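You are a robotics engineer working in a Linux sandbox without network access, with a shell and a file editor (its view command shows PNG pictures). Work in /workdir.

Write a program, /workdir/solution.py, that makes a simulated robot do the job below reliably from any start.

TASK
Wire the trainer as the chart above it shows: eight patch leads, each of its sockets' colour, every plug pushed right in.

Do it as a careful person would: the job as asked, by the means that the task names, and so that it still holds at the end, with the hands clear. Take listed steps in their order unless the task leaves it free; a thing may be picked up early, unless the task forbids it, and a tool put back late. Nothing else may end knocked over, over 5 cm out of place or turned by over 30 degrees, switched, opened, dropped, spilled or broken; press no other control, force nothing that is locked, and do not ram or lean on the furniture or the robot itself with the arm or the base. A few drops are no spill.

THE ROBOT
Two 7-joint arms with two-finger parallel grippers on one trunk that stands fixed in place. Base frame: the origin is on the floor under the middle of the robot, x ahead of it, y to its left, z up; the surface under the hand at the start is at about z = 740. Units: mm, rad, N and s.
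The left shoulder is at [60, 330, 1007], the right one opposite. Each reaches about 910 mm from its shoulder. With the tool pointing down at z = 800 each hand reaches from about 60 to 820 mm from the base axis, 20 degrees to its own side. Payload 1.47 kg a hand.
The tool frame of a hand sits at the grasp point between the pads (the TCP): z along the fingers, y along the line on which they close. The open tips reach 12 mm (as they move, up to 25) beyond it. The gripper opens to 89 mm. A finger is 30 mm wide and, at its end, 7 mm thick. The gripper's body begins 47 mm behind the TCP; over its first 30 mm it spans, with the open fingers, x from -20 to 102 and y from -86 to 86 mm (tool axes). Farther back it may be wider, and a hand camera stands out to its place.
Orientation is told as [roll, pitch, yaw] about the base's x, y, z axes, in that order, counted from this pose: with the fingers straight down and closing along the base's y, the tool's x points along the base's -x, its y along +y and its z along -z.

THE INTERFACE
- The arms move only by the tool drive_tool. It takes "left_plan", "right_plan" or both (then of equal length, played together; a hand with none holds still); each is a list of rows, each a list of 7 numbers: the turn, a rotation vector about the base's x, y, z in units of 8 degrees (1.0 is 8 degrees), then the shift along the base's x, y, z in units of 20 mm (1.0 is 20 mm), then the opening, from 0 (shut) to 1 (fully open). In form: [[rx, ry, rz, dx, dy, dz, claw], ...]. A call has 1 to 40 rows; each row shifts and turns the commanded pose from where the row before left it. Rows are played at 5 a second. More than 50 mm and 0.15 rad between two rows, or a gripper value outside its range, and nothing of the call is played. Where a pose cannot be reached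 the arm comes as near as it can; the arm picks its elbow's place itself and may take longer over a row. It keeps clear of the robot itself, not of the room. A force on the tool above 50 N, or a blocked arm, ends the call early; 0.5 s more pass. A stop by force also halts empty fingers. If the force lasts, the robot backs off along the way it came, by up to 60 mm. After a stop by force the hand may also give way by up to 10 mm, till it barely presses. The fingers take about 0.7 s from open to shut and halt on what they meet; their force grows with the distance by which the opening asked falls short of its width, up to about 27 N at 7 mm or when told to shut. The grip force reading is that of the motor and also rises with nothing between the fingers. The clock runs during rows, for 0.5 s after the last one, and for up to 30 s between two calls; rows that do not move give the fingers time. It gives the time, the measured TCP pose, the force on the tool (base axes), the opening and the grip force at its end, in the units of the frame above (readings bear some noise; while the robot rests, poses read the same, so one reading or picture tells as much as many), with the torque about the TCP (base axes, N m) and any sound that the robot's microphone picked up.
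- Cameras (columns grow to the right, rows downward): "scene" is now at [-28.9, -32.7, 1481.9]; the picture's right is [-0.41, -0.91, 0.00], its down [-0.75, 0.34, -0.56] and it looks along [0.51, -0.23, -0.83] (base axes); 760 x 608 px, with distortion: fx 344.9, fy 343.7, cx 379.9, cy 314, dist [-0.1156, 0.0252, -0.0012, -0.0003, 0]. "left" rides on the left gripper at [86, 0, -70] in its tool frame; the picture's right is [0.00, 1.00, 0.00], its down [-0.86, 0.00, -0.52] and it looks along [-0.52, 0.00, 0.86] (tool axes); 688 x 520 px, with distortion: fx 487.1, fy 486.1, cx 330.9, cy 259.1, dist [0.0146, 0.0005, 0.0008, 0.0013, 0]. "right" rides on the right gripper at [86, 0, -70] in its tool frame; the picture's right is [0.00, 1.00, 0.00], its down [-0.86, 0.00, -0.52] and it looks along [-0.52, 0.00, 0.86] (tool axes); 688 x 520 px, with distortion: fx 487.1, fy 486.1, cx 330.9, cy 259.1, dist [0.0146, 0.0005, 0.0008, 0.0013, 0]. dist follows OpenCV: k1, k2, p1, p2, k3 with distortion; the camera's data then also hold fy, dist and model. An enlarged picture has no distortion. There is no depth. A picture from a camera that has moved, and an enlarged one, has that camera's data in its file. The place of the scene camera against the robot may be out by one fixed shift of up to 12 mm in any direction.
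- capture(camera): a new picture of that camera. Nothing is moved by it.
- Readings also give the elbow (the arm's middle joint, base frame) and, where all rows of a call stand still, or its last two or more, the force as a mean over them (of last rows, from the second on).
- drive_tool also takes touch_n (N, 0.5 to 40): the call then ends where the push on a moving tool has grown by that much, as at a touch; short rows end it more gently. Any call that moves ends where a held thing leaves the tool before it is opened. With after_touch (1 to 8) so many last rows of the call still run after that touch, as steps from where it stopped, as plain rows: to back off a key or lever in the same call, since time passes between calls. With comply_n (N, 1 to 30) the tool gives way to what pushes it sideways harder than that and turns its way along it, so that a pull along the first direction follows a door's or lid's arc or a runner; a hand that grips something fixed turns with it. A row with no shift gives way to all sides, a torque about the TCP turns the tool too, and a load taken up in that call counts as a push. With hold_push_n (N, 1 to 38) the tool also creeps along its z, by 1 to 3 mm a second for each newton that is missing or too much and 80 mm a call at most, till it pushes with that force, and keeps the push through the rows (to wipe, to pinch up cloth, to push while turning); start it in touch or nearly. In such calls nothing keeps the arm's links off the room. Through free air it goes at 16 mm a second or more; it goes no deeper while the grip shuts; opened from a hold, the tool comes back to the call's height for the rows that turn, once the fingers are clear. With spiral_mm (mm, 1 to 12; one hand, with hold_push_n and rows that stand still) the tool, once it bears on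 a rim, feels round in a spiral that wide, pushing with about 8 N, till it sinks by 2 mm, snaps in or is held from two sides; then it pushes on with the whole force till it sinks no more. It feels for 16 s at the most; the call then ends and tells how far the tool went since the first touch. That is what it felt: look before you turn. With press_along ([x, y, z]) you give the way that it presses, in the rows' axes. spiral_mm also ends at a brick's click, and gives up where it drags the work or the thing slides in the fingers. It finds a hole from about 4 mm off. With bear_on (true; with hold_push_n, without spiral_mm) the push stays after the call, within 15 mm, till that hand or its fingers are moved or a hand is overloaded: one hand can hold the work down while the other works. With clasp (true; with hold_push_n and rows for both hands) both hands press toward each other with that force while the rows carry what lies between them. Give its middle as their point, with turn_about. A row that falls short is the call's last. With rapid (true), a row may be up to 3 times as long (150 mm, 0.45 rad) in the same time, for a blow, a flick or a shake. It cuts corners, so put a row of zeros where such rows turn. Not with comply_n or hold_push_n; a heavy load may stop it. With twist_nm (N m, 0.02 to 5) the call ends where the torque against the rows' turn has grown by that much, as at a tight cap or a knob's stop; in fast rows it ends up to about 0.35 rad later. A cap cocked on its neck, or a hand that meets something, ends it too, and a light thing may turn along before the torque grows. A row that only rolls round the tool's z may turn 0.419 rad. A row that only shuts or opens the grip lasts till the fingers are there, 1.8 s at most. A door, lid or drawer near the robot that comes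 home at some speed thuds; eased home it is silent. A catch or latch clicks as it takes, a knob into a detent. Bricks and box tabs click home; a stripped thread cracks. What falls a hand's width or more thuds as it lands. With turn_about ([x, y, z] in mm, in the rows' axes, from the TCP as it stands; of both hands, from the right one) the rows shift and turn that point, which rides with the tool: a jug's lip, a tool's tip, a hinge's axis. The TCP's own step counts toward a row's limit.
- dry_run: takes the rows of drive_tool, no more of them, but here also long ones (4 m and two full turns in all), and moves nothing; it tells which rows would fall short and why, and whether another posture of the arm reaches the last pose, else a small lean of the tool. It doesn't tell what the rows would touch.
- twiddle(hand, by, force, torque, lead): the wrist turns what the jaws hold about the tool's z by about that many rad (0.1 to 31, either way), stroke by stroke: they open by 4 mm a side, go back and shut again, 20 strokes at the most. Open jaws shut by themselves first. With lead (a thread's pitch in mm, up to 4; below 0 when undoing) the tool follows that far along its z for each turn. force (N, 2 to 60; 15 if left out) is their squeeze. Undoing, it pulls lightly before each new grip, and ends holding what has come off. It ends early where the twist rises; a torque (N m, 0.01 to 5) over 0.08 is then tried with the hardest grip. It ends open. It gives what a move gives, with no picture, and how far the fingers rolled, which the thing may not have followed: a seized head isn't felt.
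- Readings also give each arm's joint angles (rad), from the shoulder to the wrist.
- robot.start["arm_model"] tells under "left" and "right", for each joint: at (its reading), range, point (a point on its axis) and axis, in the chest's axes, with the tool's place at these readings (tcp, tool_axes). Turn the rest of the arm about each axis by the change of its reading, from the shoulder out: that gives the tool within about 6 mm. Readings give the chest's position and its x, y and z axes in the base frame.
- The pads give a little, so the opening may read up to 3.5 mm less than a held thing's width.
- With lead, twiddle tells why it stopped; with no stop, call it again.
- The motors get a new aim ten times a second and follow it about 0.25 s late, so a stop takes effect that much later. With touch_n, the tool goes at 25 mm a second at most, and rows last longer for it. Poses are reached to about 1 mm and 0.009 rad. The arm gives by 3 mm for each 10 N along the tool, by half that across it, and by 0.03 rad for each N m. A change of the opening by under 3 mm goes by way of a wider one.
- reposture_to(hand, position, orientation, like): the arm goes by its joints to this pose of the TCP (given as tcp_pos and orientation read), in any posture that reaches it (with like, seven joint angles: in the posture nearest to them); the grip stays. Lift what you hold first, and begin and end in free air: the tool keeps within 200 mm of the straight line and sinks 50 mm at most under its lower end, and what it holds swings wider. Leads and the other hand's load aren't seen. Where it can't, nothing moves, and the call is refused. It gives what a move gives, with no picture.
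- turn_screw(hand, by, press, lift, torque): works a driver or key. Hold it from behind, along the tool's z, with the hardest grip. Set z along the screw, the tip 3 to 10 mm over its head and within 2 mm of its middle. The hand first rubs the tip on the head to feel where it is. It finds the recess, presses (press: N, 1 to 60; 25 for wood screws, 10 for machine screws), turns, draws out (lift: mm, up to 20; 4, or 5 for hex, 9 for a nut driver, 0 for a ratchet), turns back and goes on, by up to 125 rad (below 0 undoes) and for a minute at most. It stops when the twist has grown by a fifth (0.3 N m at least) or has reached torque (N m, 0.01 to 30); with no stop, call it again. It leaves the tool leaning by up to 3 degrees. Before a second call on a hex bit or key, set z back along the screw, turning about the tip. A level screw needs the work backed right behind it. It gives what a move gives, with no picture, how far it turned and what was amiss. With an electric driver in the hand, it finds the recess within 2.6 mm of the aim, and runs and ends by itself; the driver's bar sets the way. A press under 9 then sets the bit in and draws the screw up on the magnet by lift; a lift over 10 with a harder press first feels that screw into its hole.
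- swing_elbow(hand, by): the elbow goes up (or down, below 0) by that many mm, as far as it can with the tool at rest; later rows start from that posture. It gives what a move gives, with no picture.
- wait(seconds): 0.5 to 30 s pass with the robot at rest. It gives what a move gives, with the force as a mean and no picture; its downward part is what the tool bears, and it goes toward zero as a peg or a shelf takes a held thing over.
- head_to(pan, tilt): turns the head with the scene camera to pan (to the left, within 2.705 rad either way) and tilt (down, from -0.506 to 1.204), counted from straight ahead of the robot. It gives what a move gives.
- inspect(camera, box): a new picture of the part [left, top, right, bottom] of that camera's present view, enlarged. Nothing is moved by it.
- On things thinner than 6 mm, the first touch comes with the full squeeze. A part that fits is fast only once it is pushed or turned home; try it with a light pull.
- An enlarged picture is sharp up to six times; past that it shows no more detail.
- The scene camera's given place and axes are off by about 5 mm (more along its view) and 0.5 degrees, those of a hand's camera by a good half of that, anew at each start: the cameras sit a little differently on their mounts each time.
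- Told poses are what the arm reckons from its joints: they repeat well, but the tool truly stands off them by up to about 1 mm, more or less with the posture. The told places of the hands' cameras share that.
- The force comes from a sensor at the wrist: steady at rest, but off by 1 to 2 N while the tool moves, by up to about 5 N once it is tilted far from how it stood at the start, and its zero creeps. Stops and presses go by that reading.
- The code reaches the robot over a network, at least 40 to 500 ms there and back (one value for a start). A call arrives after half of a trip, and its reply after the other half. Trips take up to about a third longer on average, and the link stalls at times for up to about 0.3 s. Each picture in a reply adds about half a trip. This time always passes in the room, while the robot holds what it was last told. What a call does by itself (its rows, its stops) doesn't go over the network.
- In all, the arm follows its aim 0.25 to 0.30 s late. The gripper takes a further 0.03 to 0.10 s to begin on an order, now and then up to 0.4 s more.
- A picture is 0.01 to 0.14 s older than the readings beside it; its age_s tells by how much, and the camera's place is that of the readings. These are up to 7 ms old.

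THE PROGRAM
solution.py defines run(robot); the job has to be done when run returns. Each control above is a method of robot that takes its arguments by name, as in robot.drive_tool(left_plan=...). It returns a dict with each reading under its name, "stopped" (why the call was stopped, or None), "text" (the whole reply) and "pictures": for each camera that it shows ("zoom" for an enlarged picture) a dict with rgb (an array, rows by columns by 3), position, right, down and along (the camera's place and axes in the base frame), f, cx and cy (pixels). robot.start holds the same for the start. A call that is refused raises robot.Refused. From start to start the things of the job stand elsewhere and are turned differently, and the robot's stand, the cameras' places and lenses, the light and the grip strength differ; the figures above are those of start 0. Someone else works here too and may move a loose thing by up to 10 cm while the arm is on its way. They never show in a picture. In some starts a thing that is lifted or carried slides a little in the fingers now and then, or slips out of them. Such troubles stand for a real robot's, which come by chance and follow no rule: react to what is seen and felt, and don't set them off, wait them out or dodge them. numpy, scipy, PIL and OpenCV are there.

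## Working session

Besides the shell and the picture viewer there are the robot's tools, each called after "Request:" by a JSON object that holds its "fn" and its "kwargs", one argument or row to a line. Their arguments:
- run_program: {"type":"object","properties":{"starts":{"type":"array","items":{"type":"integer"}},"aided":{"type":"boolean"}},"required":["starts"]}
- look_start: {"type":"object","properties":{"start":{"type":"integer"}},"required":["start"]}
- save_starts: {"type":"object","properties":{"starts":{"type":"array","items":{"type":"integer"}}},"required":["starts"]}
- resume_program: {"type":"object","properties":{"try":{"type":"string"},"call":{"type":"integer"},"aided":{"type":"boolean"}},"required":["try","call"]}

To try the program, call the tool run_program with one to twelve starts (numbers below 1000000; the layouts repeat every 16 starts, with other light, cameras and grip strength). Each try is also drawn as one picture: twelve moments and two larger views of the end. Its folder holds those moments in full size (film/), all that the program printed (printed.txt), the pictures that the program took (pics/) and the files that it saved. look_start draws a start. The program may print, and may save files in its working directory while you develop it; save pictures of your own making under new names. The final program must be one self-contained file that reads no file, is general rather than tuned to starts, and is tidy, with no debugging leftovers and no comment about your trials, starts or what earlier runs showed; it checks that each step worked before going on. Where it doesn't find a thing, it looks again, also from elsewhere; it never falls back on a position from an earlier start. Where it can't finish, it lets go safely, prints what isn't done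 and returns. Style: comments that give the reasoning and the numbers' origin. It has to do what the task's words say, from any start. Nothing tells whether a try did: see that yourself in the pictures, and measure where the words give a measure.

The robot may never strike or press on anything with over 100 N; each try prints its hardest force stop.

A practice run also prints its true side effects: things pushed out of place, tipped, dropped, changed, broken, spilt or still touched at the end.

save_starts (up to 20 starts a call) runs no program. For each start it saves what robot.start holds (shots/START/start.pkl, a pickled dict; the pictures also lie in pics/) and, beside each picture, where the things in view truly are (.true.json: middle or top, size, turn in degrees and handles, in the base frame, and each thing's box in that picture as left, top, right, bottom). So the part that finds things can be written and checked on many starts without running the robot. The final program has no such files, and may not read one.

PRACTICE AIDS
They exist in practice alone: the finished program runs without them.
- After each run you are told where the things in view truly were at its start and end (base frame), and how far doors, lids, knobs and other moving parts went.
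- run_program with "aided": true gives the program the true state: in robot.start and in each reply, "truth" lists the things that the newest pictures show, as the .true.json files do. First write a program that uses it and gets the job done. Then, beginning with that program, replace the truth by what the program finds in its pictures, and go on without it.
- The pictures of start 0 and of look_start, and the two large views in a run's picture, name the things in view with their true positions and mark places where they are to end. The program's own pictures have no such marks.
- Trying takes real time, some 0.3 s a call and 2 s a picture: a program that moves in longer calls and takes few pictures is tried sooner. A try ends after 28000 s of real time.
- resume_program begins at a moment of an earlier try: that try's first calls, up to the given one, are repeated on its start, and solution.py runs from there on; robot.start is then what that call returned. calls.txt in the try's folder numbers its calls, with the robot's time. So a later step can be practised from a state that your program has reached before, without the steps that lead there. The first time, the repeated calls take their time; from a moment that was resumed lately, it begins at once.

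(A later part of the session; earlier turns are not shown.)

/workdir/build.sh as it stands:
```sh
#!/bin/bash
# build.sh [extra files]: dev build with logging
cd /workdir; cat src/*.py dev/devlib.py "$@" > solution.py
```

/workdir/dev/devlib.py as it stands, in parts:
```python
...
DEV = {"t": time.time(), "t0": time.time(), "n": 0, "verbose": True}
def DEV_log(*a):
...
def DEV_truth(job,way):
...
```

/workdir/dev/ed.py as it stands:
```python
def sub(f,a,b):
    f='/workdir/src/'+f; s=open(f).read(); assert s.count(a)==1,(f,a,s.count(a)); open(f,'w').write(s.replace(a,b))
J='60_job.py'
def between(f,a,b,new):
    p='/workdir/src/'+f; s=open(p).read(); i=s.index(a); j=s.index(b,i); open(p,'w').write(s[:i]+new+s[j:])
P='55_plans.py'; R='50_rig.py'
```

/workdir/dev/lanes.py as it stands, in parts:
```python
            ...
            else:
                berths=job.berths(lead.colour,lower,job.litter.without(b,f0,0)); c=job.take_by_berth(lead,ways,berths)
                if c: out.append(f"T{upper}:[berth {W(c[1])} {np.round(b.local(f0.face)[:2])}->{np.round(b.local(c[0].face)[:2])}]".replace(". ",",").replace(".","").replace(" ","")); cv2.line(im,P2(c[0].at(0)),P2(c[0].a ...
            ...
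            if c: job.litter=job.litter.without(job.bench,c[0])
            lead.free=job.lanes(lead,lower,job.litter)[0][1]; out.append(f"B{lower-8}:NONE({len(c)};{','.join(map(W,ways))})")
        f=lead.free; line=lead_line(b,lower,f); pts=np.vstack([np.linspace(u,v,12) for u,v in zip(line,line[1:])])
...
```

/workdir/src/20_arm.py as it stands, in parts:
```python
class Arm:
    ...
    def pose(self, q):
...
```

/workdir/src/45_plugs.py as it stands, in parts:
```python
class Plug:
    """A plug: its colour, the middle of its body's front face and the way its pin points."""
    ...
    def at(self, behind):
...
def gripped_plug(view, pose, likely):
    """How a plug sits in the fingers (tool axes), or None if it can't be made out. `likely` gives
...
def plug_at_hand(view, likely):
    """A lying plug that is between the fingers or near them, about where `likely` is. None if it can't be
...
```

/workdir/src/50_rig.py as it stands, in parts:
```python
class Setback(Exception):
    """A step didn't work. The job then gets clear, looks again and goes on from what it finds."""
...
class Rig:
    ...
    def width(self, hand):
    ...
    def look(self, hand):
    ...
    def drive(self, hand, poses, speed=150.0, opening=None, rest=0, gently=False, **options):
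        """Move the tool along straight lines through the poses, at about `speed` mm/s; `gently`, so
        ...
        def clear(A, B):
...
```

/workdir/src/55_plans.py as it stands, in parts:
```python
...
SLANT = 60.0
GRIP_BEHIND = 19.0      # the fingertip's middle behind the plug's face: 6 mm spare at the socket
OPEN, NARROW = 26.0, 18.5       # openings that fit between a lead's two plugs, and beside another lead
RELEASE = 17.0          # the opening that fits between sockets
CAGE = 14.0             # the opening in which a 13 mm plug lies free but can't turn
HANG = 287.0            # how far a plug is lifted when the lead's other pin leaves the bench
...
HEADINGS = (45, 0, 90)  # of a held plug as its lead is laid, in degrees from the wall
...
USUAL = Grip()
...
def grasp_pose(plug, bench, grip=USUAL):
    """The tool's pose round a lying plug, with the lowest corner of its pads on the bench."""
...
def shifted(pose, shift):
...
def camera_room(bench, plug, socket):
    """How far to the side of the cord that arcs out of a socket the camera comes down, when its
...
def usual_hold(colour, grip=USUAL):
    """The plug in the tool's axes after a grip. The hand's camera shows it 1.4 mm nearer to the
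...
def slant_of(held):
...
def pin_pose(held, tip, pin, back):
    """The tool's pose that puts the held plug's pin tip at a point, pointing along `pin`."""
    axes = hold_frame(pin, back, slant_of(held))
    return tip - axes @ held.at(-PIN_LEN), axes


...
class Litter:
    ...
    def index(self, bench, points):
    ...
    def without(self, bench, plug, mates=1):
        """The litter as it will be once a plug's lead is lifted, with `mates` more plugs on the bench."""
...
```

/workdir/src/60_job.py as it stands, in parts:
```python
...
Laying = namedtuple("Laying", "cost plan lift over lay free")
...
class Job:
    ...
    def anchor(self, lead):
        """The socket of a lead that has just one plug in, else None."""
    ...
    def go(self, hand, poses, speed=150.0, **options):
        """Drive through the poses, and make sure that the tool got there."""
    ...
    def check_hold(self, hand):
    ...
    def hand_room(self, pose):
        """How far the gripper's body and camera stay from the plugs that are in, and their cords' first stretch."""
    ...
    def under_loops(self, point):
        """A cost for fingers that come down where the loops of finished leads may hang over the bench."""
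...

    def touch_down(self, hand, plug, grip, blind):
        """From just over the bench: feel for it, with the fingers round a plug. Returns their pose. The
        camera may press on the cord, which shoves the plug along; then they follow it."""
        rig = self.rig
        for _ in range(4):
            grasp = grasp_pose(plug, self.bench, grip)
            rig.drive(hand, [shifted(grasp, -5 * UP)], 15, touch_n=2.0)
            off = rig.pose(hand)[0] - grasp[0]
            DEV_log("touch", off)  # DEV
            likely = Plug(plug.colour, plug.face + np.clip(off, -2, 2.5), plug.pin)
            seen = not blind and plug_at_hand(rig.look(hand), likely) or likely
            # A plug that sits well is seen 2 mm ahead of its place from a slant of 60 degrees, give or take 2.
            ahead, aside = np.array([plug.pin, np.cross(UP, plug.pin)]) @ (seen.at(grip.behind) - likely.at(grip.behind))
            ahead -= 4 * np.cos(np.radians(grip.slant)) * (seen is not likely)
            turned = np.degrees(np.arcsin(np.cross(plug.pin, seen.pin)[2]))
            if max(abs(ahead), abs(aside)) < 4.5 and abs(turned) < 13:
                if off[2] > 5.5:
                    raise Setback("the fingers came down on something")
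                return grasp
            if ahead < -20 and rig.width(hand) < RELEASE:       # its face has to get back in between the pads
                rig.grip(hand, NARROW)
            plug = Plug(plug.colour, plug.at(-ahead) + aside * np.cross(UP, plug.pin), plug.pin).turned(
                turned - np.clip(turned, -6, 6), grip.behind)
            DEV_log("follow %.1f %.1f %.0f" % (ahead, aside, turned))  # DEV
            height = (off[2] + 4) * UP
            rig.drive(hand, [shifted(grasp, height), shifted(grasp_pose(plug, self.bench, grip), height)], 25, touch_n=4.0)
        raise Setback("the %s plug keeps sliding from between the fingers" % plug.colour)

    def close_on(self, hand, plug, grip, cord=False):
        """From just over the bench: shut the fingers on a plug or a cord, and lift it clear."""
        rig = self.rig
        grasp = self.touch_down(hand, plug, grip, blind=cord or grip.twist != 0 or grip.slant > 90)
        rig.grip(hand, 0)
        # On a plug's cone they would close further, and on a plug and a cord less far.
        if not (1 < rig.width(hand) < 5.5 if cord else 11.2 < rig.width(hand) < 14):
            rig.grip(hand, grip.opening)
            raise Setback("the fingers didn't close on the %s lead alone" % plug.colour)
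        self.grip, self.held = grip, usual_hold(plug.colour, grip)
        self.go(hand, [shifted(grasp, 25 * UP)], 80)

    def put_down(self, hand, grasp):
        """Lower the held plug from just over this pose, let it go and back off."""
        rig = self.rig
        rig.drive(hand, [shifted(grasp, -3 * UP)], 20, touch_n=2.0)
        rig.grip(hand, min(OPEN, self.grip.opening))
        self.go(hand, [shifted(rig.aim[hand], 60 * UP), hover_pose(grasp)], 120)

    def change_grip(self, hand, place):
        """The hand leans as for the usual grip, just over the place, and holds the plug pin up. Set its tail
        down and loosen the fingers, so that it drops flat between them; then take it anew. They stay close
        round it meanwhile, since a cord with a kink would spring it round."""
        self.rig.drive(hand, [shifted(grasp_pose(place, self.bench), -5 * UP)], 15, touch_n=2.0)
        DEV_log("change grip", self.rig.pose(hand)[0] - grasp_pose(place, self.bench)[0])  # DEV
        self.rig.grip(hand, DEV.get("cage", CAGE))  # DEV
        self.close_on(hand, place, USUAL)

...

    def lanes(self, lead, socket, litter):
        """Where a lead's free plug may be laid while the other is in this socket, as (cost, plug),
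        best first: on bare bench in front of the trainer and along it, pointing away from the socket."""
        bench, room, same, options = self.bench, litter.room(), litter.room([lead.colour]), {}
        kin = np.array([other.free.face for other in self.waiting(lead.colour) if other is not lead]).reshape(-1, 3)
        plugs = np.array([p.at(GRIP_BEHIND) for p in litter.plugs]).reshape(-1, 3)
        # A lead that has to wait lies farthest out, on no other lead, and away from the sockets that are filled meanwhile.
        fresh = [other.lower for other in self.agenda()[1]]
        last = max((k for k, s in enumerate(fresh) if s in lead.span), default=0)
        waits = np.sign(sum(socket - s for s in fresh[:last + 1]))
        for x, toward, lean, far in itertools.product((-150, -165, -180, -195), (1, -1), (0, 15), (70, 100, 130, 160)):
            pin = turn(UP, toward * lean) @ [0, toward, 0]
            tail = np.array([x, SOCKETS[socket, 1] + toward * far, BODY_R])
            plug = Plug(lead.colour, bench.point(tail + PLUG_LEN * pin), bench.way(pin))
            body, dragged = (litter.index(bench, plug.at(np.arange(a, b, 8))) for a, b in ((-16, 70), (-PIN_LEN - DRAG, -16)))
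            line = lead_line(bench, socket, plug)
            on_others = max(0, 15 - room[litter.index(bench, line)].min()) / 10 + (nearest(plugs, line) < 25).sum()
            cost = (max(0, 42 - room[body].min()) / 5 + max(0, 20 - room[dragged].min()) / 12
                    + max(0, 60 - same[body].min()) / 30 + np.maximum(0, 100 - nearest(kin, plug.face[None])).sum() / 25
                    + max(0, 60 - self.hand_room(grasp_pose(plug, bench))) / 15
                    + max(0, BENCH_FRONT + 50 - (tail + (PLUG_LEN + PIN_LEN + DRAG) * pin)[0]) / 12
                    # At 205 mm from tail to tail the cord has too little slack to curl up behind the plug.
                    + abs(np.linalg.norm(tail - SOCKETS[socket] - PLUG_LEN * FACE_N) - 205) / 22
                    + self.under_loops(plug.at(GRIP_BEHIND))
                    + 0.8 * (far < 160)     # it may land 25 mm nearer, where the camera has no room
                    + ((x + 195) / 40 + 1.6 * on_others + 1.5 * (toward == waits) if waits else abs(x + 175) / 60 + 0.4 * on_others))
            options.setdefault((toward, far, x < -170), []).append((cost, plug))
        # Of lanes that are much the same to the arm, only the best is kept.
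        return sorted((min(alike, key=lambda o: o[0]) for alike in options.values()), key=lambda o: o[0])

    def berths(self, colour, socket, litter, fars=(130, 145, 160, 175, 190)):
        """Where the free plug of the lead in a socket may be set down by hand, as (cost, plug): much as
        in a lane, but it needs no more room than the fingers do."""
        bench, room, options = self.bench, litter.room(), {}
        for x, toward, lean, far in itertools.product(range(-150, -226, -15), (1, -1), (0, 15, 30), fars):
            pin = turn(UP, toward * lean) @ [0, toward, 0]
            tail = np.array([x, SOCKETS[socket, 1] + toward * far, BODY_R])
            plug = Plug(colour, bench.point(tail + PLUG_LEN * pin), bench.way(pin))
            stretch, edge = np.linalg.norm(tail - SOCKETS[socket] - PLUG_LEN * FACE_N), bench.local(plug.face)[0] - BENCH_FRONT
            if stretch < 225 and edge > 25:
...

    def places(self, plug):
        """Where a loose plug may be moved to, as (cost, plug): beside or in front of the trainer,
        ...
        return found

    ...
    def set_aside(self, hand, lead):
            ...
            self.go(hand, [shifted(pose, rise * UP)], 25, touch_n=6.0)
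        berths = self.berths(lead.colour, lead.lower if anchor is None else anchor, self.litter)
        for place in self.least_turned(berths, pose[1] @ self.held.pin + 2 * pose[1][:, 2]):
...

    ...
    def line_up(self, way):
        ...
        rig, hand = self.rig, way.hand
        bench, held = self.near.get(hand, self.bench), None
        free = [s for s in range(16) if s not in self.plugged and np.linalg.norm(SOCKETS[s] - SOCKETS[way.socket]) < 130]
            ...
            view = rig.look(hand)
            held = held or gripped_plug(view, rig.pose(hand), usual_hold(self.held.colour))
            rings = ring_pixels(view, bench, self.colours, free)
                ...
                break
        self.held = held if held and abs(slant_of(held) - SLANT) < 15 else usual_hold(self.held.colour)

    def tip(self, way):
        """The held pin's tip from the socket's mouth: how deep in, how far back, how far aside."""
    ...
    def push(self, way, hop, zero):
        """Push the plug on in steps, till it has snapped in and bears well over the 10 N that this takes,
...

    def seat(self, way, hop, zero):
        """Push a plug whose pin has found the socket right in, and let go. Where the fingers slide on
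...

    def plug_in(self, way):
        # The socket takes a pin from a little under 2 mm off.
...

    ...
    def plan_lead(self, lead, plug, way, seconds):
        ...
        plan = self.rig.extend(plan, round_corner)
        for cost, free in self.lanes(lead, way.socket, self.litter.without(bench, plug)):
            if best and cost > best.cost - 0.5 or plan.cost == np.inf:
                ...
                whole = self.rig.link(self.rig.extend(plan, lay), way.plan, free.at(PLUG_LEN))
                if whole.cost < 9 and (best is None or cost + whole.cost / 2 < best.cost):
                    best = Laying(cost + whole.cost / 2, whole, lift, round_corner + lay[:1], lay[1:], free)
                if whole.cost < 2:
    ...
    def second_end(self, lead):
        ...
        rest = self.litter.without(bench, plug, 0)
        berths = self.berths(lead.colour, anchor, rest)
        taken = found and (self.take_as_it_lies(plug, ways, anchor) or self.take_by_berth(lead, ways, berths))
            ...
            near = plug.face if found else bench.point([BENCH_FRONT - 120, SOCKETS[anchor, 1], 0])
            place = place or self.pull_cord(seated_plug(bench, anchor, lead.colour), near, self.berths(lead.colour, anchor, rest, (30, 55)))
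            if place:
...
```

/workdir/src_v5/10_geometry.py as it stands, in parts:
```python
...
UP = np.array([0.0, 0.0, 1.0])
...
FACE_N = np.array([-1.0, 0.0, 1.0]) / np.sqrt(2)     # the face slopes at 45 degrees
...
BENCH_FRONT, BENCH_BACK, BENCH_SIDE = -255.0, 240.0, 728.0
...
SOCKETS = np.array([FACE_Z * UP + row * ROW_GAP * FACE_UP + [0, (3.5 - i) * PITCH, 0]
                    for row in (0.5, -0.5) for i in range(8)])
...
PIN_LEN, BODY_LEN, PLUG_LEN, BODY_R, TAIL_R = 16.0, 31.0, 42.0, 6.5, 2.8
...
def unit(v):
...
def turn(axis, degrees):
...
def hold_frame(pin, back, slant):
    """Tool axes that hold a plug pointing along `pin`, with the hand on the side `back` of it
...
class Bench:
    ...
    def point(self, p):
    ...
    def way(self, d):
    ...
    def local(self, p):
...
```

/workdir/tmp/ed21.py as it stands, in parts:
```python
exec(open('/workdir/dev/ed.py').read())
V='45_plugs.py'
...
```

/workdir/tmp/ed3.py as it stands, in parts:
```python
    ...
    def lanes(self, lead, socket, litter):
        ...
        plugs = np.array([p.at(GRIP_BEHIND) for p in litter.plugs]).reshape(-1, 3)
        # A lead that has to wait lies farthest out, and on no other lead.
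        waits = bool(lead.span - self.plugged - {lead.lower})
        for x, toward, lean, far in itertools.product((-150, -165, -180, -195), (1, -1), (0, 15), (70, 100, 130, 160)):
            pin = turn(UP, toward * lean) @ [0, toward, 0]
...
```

```bash
cd /workdir && cat > tmp/ed22.py <<'E'
exec(open('/workdir/dev/ed.py').read())
sub(P,'''    axes = hold_frame(pin, back, slant_of(held))
''','''    squaring = Rotation.from_rotvec(np.cross(held.pin, unit(held.pin * [1, 0, 1]))).as_matrix()
    axes = hold_frame(pin, back, slant_of(held)) @ squaring
''')
between(J,'    def touch_down(self','    def put_down(self','''    def touch_down(self, hand, plug, grip, blind):
        """From just over the bench: feel for it, with the fingers round a plug. Returns their pose and the
        grip that they will get there. The cord may pull the plug along, or shove it as the camera presses
        on it. Then they follow; where it keeps drawing back, they make do with a hold nearer its face."""
        rig = self.rig
        for shortest in (-7, -7, -14, -14):
            grasp = grasp_pose(plug, self.bench, grip)
            rig.drive(hand, [shifted(grasp, -5 * UP)], 15, touch_n=2.0)
            off = rig.pose(hand)[0] - grasp[0]
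            DEV_log("touch", off)  # DEV
            likely = Plug(plug.colour, plug.face + np.clip(off, -2, 2.5), plug.pin)
            seen = not blind and plug_at_hand(rig.look(hand), likely) or likely
            # A plug that sits well is seen 2 mm ahead of its place from a slant of 60 degrees, give or take 2.
            ahead, aside = np.array([plug.pin, np.cross(UP, plug.pin)]) @ (seen.at(grip.behind) - likely.at(grip.behind))
            ahead -= 4 * np.cos(np.radians(grip.slant)) * (seen is not likely)
            turned = np.degrees(np.arcsin(np.cross(plug.pin, seen.pin)[2]))
            # Too far ahead, a plug that is turned would be caught by its cone, and stay turned.
            if shortest < ahead < 4.5 - abs(turned) / 3 and abs(aside) < 4.5 and abs(turned) < 13:
                if off[2] > 5.5:
                    raise Setback("the fingers came down on something")
                return grasp, grip._replace(behind=grip.behind + ahead * (ahead < -4.5))
            if ahead < -20 and rig.width(hand) < RELEASE:       # its face has to get back in between the pads
                rig.grip(hand, NARROW)
            plug = Plug(plug.colour, plug.at(-ahead - 2) + aside * np.cross(UP, plug.pin), plug.pin).turned(
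                turned - np.clip(turned, -6, 6), grip.behind)
            DEV_log("follow %.1f %.1f %.0f" % (ahead, aside, turned))  # DEV
            height = (off[2] + 4) * UP
            rig.drive(hand, [shifted(grasp, height), shifted(grasp_pose(plug, self.bench, grip), height)], 25, touch_n=4.0)
        raise Setback("the %s plug keeps sliding from between the fingers" % plug.colour)

    def close_on(self, hand, plug, grip, cord=False):
        """From just over the bench: shut the fingers on a plug or a cord, and lift it clear."""
        rig = self.rig
        grasp, grip = self.touch_down(hand, plug, grip, blind=cord or grip.twist != 0 or grip.slant > 90)
        rig.grip(hand, 0)
        # On a plug's cone they would close further, and on a plug and a cord less far.
        if not (1 < rig.width(hand) < 5.5 if cord else 11.2 < rig.width(hand) < 14):
            rig.grip(hand, grip.opening)
            raise Setback("the fingers didn't close on the %s lead alone" % plug.colour)
        self.grip, self.held = grip, usual_hold(plug.colour, grip)
        DEV_log("closed", round(grip.behind, 1), rig.width(hand))  # DEV
        self.go(hand, [shifted(grasp, 25 * UP)], 80)

''')
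sub(J,'''        self.rig.grip(hand, DEV.get("cage", CAGE))  # DEV
''','''        self.rig.grip(hand, CAGE)
''')
sub(J,"held = held or gripped_plug(view, rig.pose(hand), usual_hold(self.held.colour))","held = held or gripped_plug(view, rig.pose(hand), likely)")
sub(J,"bench, held = self.near.get(hand, self.bench), None","bench, held, likely = self.near.get(hand, self.bench), None, usual_hold(self.held.colour, self.grip)")
sub(J,'''        self.held = held if held and abs(slant_of(held) - SLANT) < 15 else usual_hold(self.held.colour)
''','''        good = held and abs(slant_of(held) - SLANT) < 15
        # Where the plug can't be made out it most likely sits badly; only the next time is it the light.
        if not good and all(other.socket != way.socket for other in self.missed):
            raise Setback("the %s plug sits badly in the fingers" % likely.colour)
        self.held = held if good else likely
''')
between(J,'    def seat(self','    def plug_in(self','''    def hold_anew(self, way, hop):
        """With the pin in the socket and the fingers open: take the plug where it is usually held."""
        depth = min(self.tip(way)[0], PIN_LEN - 1)
        self.held, self.grip = Plug(self.held.colour, self.held.at(self.grip.behind - GRIP_BEHIND), self.held.pin), USUAL
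        self.go(way.hand, [way.pose(self.held, -depth, *hop)], 20)
        self.rig.grip(way.hand, 0)
        self.check_hold(way.hand)

    def seat(self, way, hop, zero):
        """Push a plug whose pin has found the socket right in, and let go. Where the fingers are too near
        its face, or slide there, they take a fresh hold further back."""
        rig, hand = self.rig, way.hand
        if self.grip.behind < GRIP_BEHIND:
            rig.grip(hand, RELEASE)
            self.hold_anew(way, hop)
        for count in range(5):
            on_face, snapped = self.push(way, hop, zero), "snap" in rig.sounds
            if on_face and not snapped and count == 0:
                break       # the pin may be beside the socket, so the plug mustn't be let go
            rig.grip(hand, RELEASE)
            DEV_truth(self, way)  # DEV
            if snapped and (not on_face or count > 0):
                return
            self.hold_anew(way, hop)
        raise Setback("the %s plug didn't snap into socket %d" % (self.held.colour, way.socket))

''')
# lanes and berths
between(J,'    def lanes(self','        kin = ','''    def lanes(self, lead, way, litter):
        """Where a lead's free plug may be laid while the other goes this way into its socket, as (cost, plug),
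        best first: on bare bench in front of the trainer and along it, pointing away from the socket."""
        bench, socket, room, same, options = self.bench, way.socket, litter.room(), litter.room([lead.colour]), {}
''')
between(J,'        # A lead that has to wait lies farthest out','        for x, toward, lean, far in itertools.product((-150, -165','''        # A lead that has to wait lies farthest out, and on no other lead.
        waits = bool(lead.span - self.plugged - {socket})
''')
sub(J,"""                    + ((x + 195) / 40 + 1.6 * on_others + 1.5 * (toward == waits) if waits""","""                    + 2.0 * (toward * way.azimuth < 0)      # laid away from the hand's side, the cord gets a coil
                    + ((x + 195) / 40 + 1.6 * on_others if waits""")
sub(J,"self.lanes(lead, way.socket, self.litter.without(bench, plug))","self.lanes(lead, way, self.litter.without(bench, plug))")
sub(J,"""                if whole.cost < 9 and (best is None or cost + whole.cost / 2 < best.cost):
                    best = Laying(cost + whole.cost / 2, whole,""","""                total = cost + whole.cost / 2 + 0.8 * (heading != HEADINGS[0])
                if whole.cost < 9 and (best is None or total < best.cost):
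                    best = Laying(total, whole,""")
between(J,'    def berths(self','    def places(self','''    def berths(self, lead, litter, fars=(115, 130, 145, 160, 175)):
        """Where a lead's free plug may be set down by hand, as (cost, plug): much as in a lane, but it needs
        no more room than the fingers do. Leaning out, it would bring the camera down on its cord."""
        bench, room, socket, options = self.bench, litter.room(), self.anchor(lead) or lead.lower, {}
        # A cord with a coil in it is shorter, and draws the plug back.
        best_stretch = 200 - 10 * min(lead.setbacks, 3)
        for x, toward, lean, far in itertools.product(range(-150, -226, -15), (1, -1), (0, 15, 30), fars):
            pin = turn(UP, toward * lean) @ [0, toward, 0]
            tail = np.array([x, SOCKETS[socket, 1] + toward * far, BODY_R])
            plug = Plug(lead.colour, bench.point(tail + PLUG_LEN * pin), bench.way(pin))
            stretch, edge = np.linalg.norm(tail - SOCKETS[socket] - PLUG_LEN * FACE_N), bench.local(plug.face)[0] - BENCH_FRONT
            if stretch < 225 and edge > 25:
                cost = (max(0, 30 - room[litter.index(bench, plug.at(np.arange(-16, 50, 6)))].min()) / 3
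                        + max(0, 50 - self.hand_room(grasp_pose(plug, bench))) / 12 + self.under_loops(plug.at(GRIP_BEHIND))
                        + np.clip(45 - camera_room(bench, plug, socket), 0, 30) / 20
                        + min(abs(stretch - best_stretch), 50) / 20 + max(0, 60 - edge) / 20 + (lean / 20) ** 2)
                options.setdefault((toward, far < 140, x < -175, lean), []).append((cost, plug))
        return [min(alike, key=lambda o: o[0]) for alike in options.values()]

''')
sub(J,"self.berths(lead.colour, lead.lower if anchor is None else anchor, self.litter)","self.berths(lead, self.litter)")
sub(J,"self.berths(lead.colour, anchor, rest)","self.berths(lead, rest)")
sub(J,"self.berths(lead.colour, anchor, rest, (30, 55))","self.berths(lead, rest, (30, 55))")
sub(J,"self.bench, litter.room(), self.anchor(lead) or lead.lower, {}","self.bench, litter.room(), self.anchor(lead), {}\n        socket = lead.lower if socket is None else socket")
sub(P,"CAGE = 14.0 ","CAGE = 13.7 ")
E
python tmp/ed22.py && sed -i 's/job.berths(lead.colour,lower,/job.berths(lead,/; s/job.lanes(lead,lower,job.litter)/job.lanes(lead,ways[0],job.litter)/' dev/lanes.py && ./build.sh && python dev/undef.py; (python dev/lanes.py l0.png 0 1 2 3 4 5 6 7 > tmp/l0.txt 2>&1 &  python dev/lanes.py l1.png 8 9 10 11 12 13 14 15 > tmp/l1.txt 2>&1; wait); cat tmp/l0.txt tmp/l1.txt
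```

```text
unused ['__init__']
0 B3:L80(0)6/2h-45 B4:R-80(0)13/3h45 B5:R-80(0)10/0h90 T3:R-33(0) B6:R-80(0)2/2h45 T5:R-33(0) B7:R-80(0)2/1h45 T6:R-33(0) T7:R-33(0) B2:R80(3)6/4h-45 T4:R-33(0) T2:L33(0) B1:L80(0)3/2h-90 B0:mvL80(0)3/4h-45 T1:L33(0) T0:L33(0) 39s
1 B3:L80(0)8/2h-45 B4:R-80(0)2/1h45 B5:R-80(0)7/3h45 T3:R-33(0) B6:R-80(0)2/3h45 T5:R-33(0) B7:R-80(0)1/1h45 T6:R-33(0) T7:R-33(0) B2:L80(0)8/3h-45 T4:[berthL33(0)[-195,-79]->[-165,-139]] T2:L33(0) B1:L80(0)1/1h-45 B0:mvL80(0)3/4h-45 T1:L33(0) T0:L33(0) 27s
2 B3:L80(0)2/1h-45 B4:R-80(0)3/0h45 B5:R-80(0)7/1h90 T3:[berthL33(0)[-150,-265]->[-161,-279]] B6:R-80(0)6/2h90 T5:L33(0) B7:mvR-80(0)3/1h90 T6:L33(0) T7:[MOVE [-180. -223.]->[-176. -207.]] B2:L80(0)8/2h-90 T4:[MOVE [-195. -109.]->[-165. -124.]] T2:L33(0) B1:L80(0)2/1h-45 B0:L80(0)6/1h-45 T1:L33(0) T0:L25(1) 37s
3 B3:L80(0)8/5h-44 B4:R-80(0)8/3h46 B5:R-80(0)6/6h91 T3:R-55(1) B6:R-80(0)5/6h91 T5:R-47(1) B7:mvR-80(0)4/6h91 T6:R-47(1) T7:R-47(1) B2:L80(0)9/4h-44 T4:L40(2) T2:[berthL47(1)[-195,-121]->[-216,-145]] B1:L80(0)3/3h-44 B0:mvL80(0)2/3h-44 T1:L47(1) T0:L55(1) 35s
4 B3:L80(0)1/0h-45 B4:L33(3)8/1h0 B5:R-80(0)9/1h45 T3:R-33(0) B6:R-80(0)2/2h45 T5:R-33(0) B7:R-80(0)4/6h90 T6:R-33(0) T7:L33(0) B2:L80(0)2/1h-45 T4:L33(0) T2:L33(0) B1:L80(0)2/3h-45 B0:L80(0)6/1h-90 T1:L33(0) T0:L33(0) 28s
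5 B3:L80(0)8/3h-45 B4:R-80(0)4/2h45 B5:R-80(0)6/1h90 T3:R-33(0) B6:R-80(0)4/2h45 T5:R-33(0) B7:mvR-80(0)4/7h45 T6:R-33(0) T7:R-33(0) B2:L80(0)6/4h-45 T4:L33(0) T2:[berthL33(0)[-195,-91]->[-216,-145]] B1:L80(0)3/3h-45 B0:L80(0)7/4h-90 T1:R-33(0) T0:L33(0) 30s
6 B3:L80(0)5/1h-45 B4:R-80(0)2/2h45 B5:R-80(0)4/2h45 T3:R-33(0) B6:R-80(0)5/2h45 T5:R-33(0) B7:R-80(0)2/1h45 T6:R-33(0) T7:R-33(0) B2:L80(0)9/1h-45 T4:L33(0) T2:L33(0) B1:L80(0)2/1h-45 B0:L80(0)4/7h-45 T1:L33(0) T0:L33(0) 16s
7 B3:L80(0)10/2h-46 B4:R-80(0)18/2h89 B5:R-80(0)10/1h44 T3:R-33(0) B6:R-80(0)3/3h44 T5:R-33(0) B7:mvR-80(0)3/3h89 T6:R-33(0) T7:R-33(0) B2:L80(0)5/1h-91 T4:L33(0) T2:[berthL33(0)[-206,-90]->[-195,-166]] B1:L80(0)3/2h-46 B0:L80(0)8/2h-91 T1:[berthL33(0)[-195,349]->[-206,333]] T0:L33(0) 44s
8 B3:L80(0)8/4h-45 B4:R-80(0)2/2h45 B5:R-80(0)9/7h90 T3:R-40(0) B6:R-80(0)4/1h45 T5:R-40(0) B7:R-80(0)3/2h45 T6:R-33(0) T7:R-33(0) B2:L80(0)6/4h-45 T4:L33(0) T2:[berthL33(0)[-195,-121]->[-216,-145]] B1:L80(0)1/1h-45 B0:L80(0)2/2h-45 T1:L33(0) T0:L33(0) 16s
9 B3:L80(0)2/3h-45 B4:R-80(0)9/2h45 B5:R-80(0)13/6h90 T3:R-33(0) B6:R-80(0)2/2h45 T5:R-33(0) B7:mvR-80(0)3/3h90 T6:R-33(0) T7:R-33(0) B2:L80(0)7/7h-90 T4:L33(1) T2:L33(0) B1:L80(0)3/4h-45 B0:L80(0)5/8h-90 T1:L33(0) T0:L33(0) 27s
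10 B3:L80(0)2/2h-45 B4:R-80(0)3/2h90 B5:R-80(0)5/4h90 T3:L33(0) B6:R-80(0)4/3h90 T5:R-47(1) B7:mvR-80(0)4/6h90 T6:R-40(1) T7:R-40(0) B2:L80(0)5/2h-45 T4:L33(0) T2:L40(0) B1:L80(0)2/2h-45 B0:mvL80(0)1/2h-45 T1:L40(1) T0:L55(1) 19s
11 B3:L80(0)1/1h-46 B4:R-80(0)9/4h89 B5:R-80(0)9/3h44 T3:[berthL40(1)[-150,-175]->[-225,94]] B6:R-80(0)4/6h44 T5:R-47(1) B7:R-80(0)3/5h44 T6:R-47(1) T7:[berthR-40(0)[-206,-132]->[-195,-208]] B2:L80(0)7/4h-46 T4:R-40(3) T2:L47(1) B1:L80(0)3/4h-46 B0:L80(0)2/3h-46 T1:L47(1) T0:L47(1) 27s
12 B3:L80(0)2/2h-45 B4:R-80(0)13/3h45 B5:R-80(0)13/6h45 T3:R-47(1) B6:R-80(0)15/5h45 T5:[berthR-40(1)[-195,7]->[-216,76]] B7:R-80(0)4/6h90 T6:R-40(0) T7:[berthR-40(0)[-150,-133]->[-195,-208]] B2:L80(0)8/6h-90 T4:L40(2) T2:L40(0) B1:L80(0)3/5h-45 B0:L80(0)5/6h-90 T1:L40(0) T0:L40(1) 53s
13 B3:L80(0)2/1h-45 B4:R-80(0)3/2h90 B5:R-80(0)3/1h90 T3:L33(0) B6:R-80(0)3/1h90 T5:R-47(1) B7:mvR-80(0)2/2h90 T6:R-40(0) T7:R-40(0) B2:L80(0)7/4h-45 T4:L33(0) T2:L33(0) B1:L80(0)2/1h-45 B0:L80(0)5/1h-45 T1:L40(0) T0:L47(1) 17s
14 B3:L70(1)7/3h-45 B4:R-70(1)3/3h45 B5:R-80(0)2/1h45 T3:R-33(0) B6:R-80(0)2/2h45 T5:R-33(0) B7:R-80(0)5/5h90 T6:L33(0) T7:L33(0) B2:L70(1)10/1h-45 T4:L33(0) T2:[berthL33(0)[-206,162]->[-206,177]] B1:L55(1)5/6h0 B0:mvL55(1)1/0h-45 T1:L33(0) T0:L33(0) 45s
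15 B3:L80(0)7/5h-45 B4:R-80(0)7/3h90 B5:R-80(0)9/6h90 T3:R-55(1) B6:R-80(0)4/6h90 T5:R-47(1) B7:R-80(0)4/6h90 T6:R-47(1) T7:[berthR-47(1)[-195,-133]->[-195,-208]] B2:L80(0)9/4h-45 T4:[berthL40(2)[-195,-79]->[-165,280]] T2:L47(1) B1:L80(0)3/3h-45 B0:NONE(2;L80(0)) T1:L47(1) T0:L55(1) 28s
```

```bash
cd /workdir && ls && wc -l src/*.py
```

```text
build.sh
dev
pics
runs
shots
solution.py
src
src_v1
src_v2
src_v3
src_v4
src_v5
start0
tmp
   115 src/10_geometry.py
   138 src/20_arm.py
   143 src/30_camera.py
   141 src/40_trainer.py
   282 src/45_plugs.py
   304 src/50_rig.py
   285 src/55_plans.py
   944 src/60_job.py
  2352 total
```

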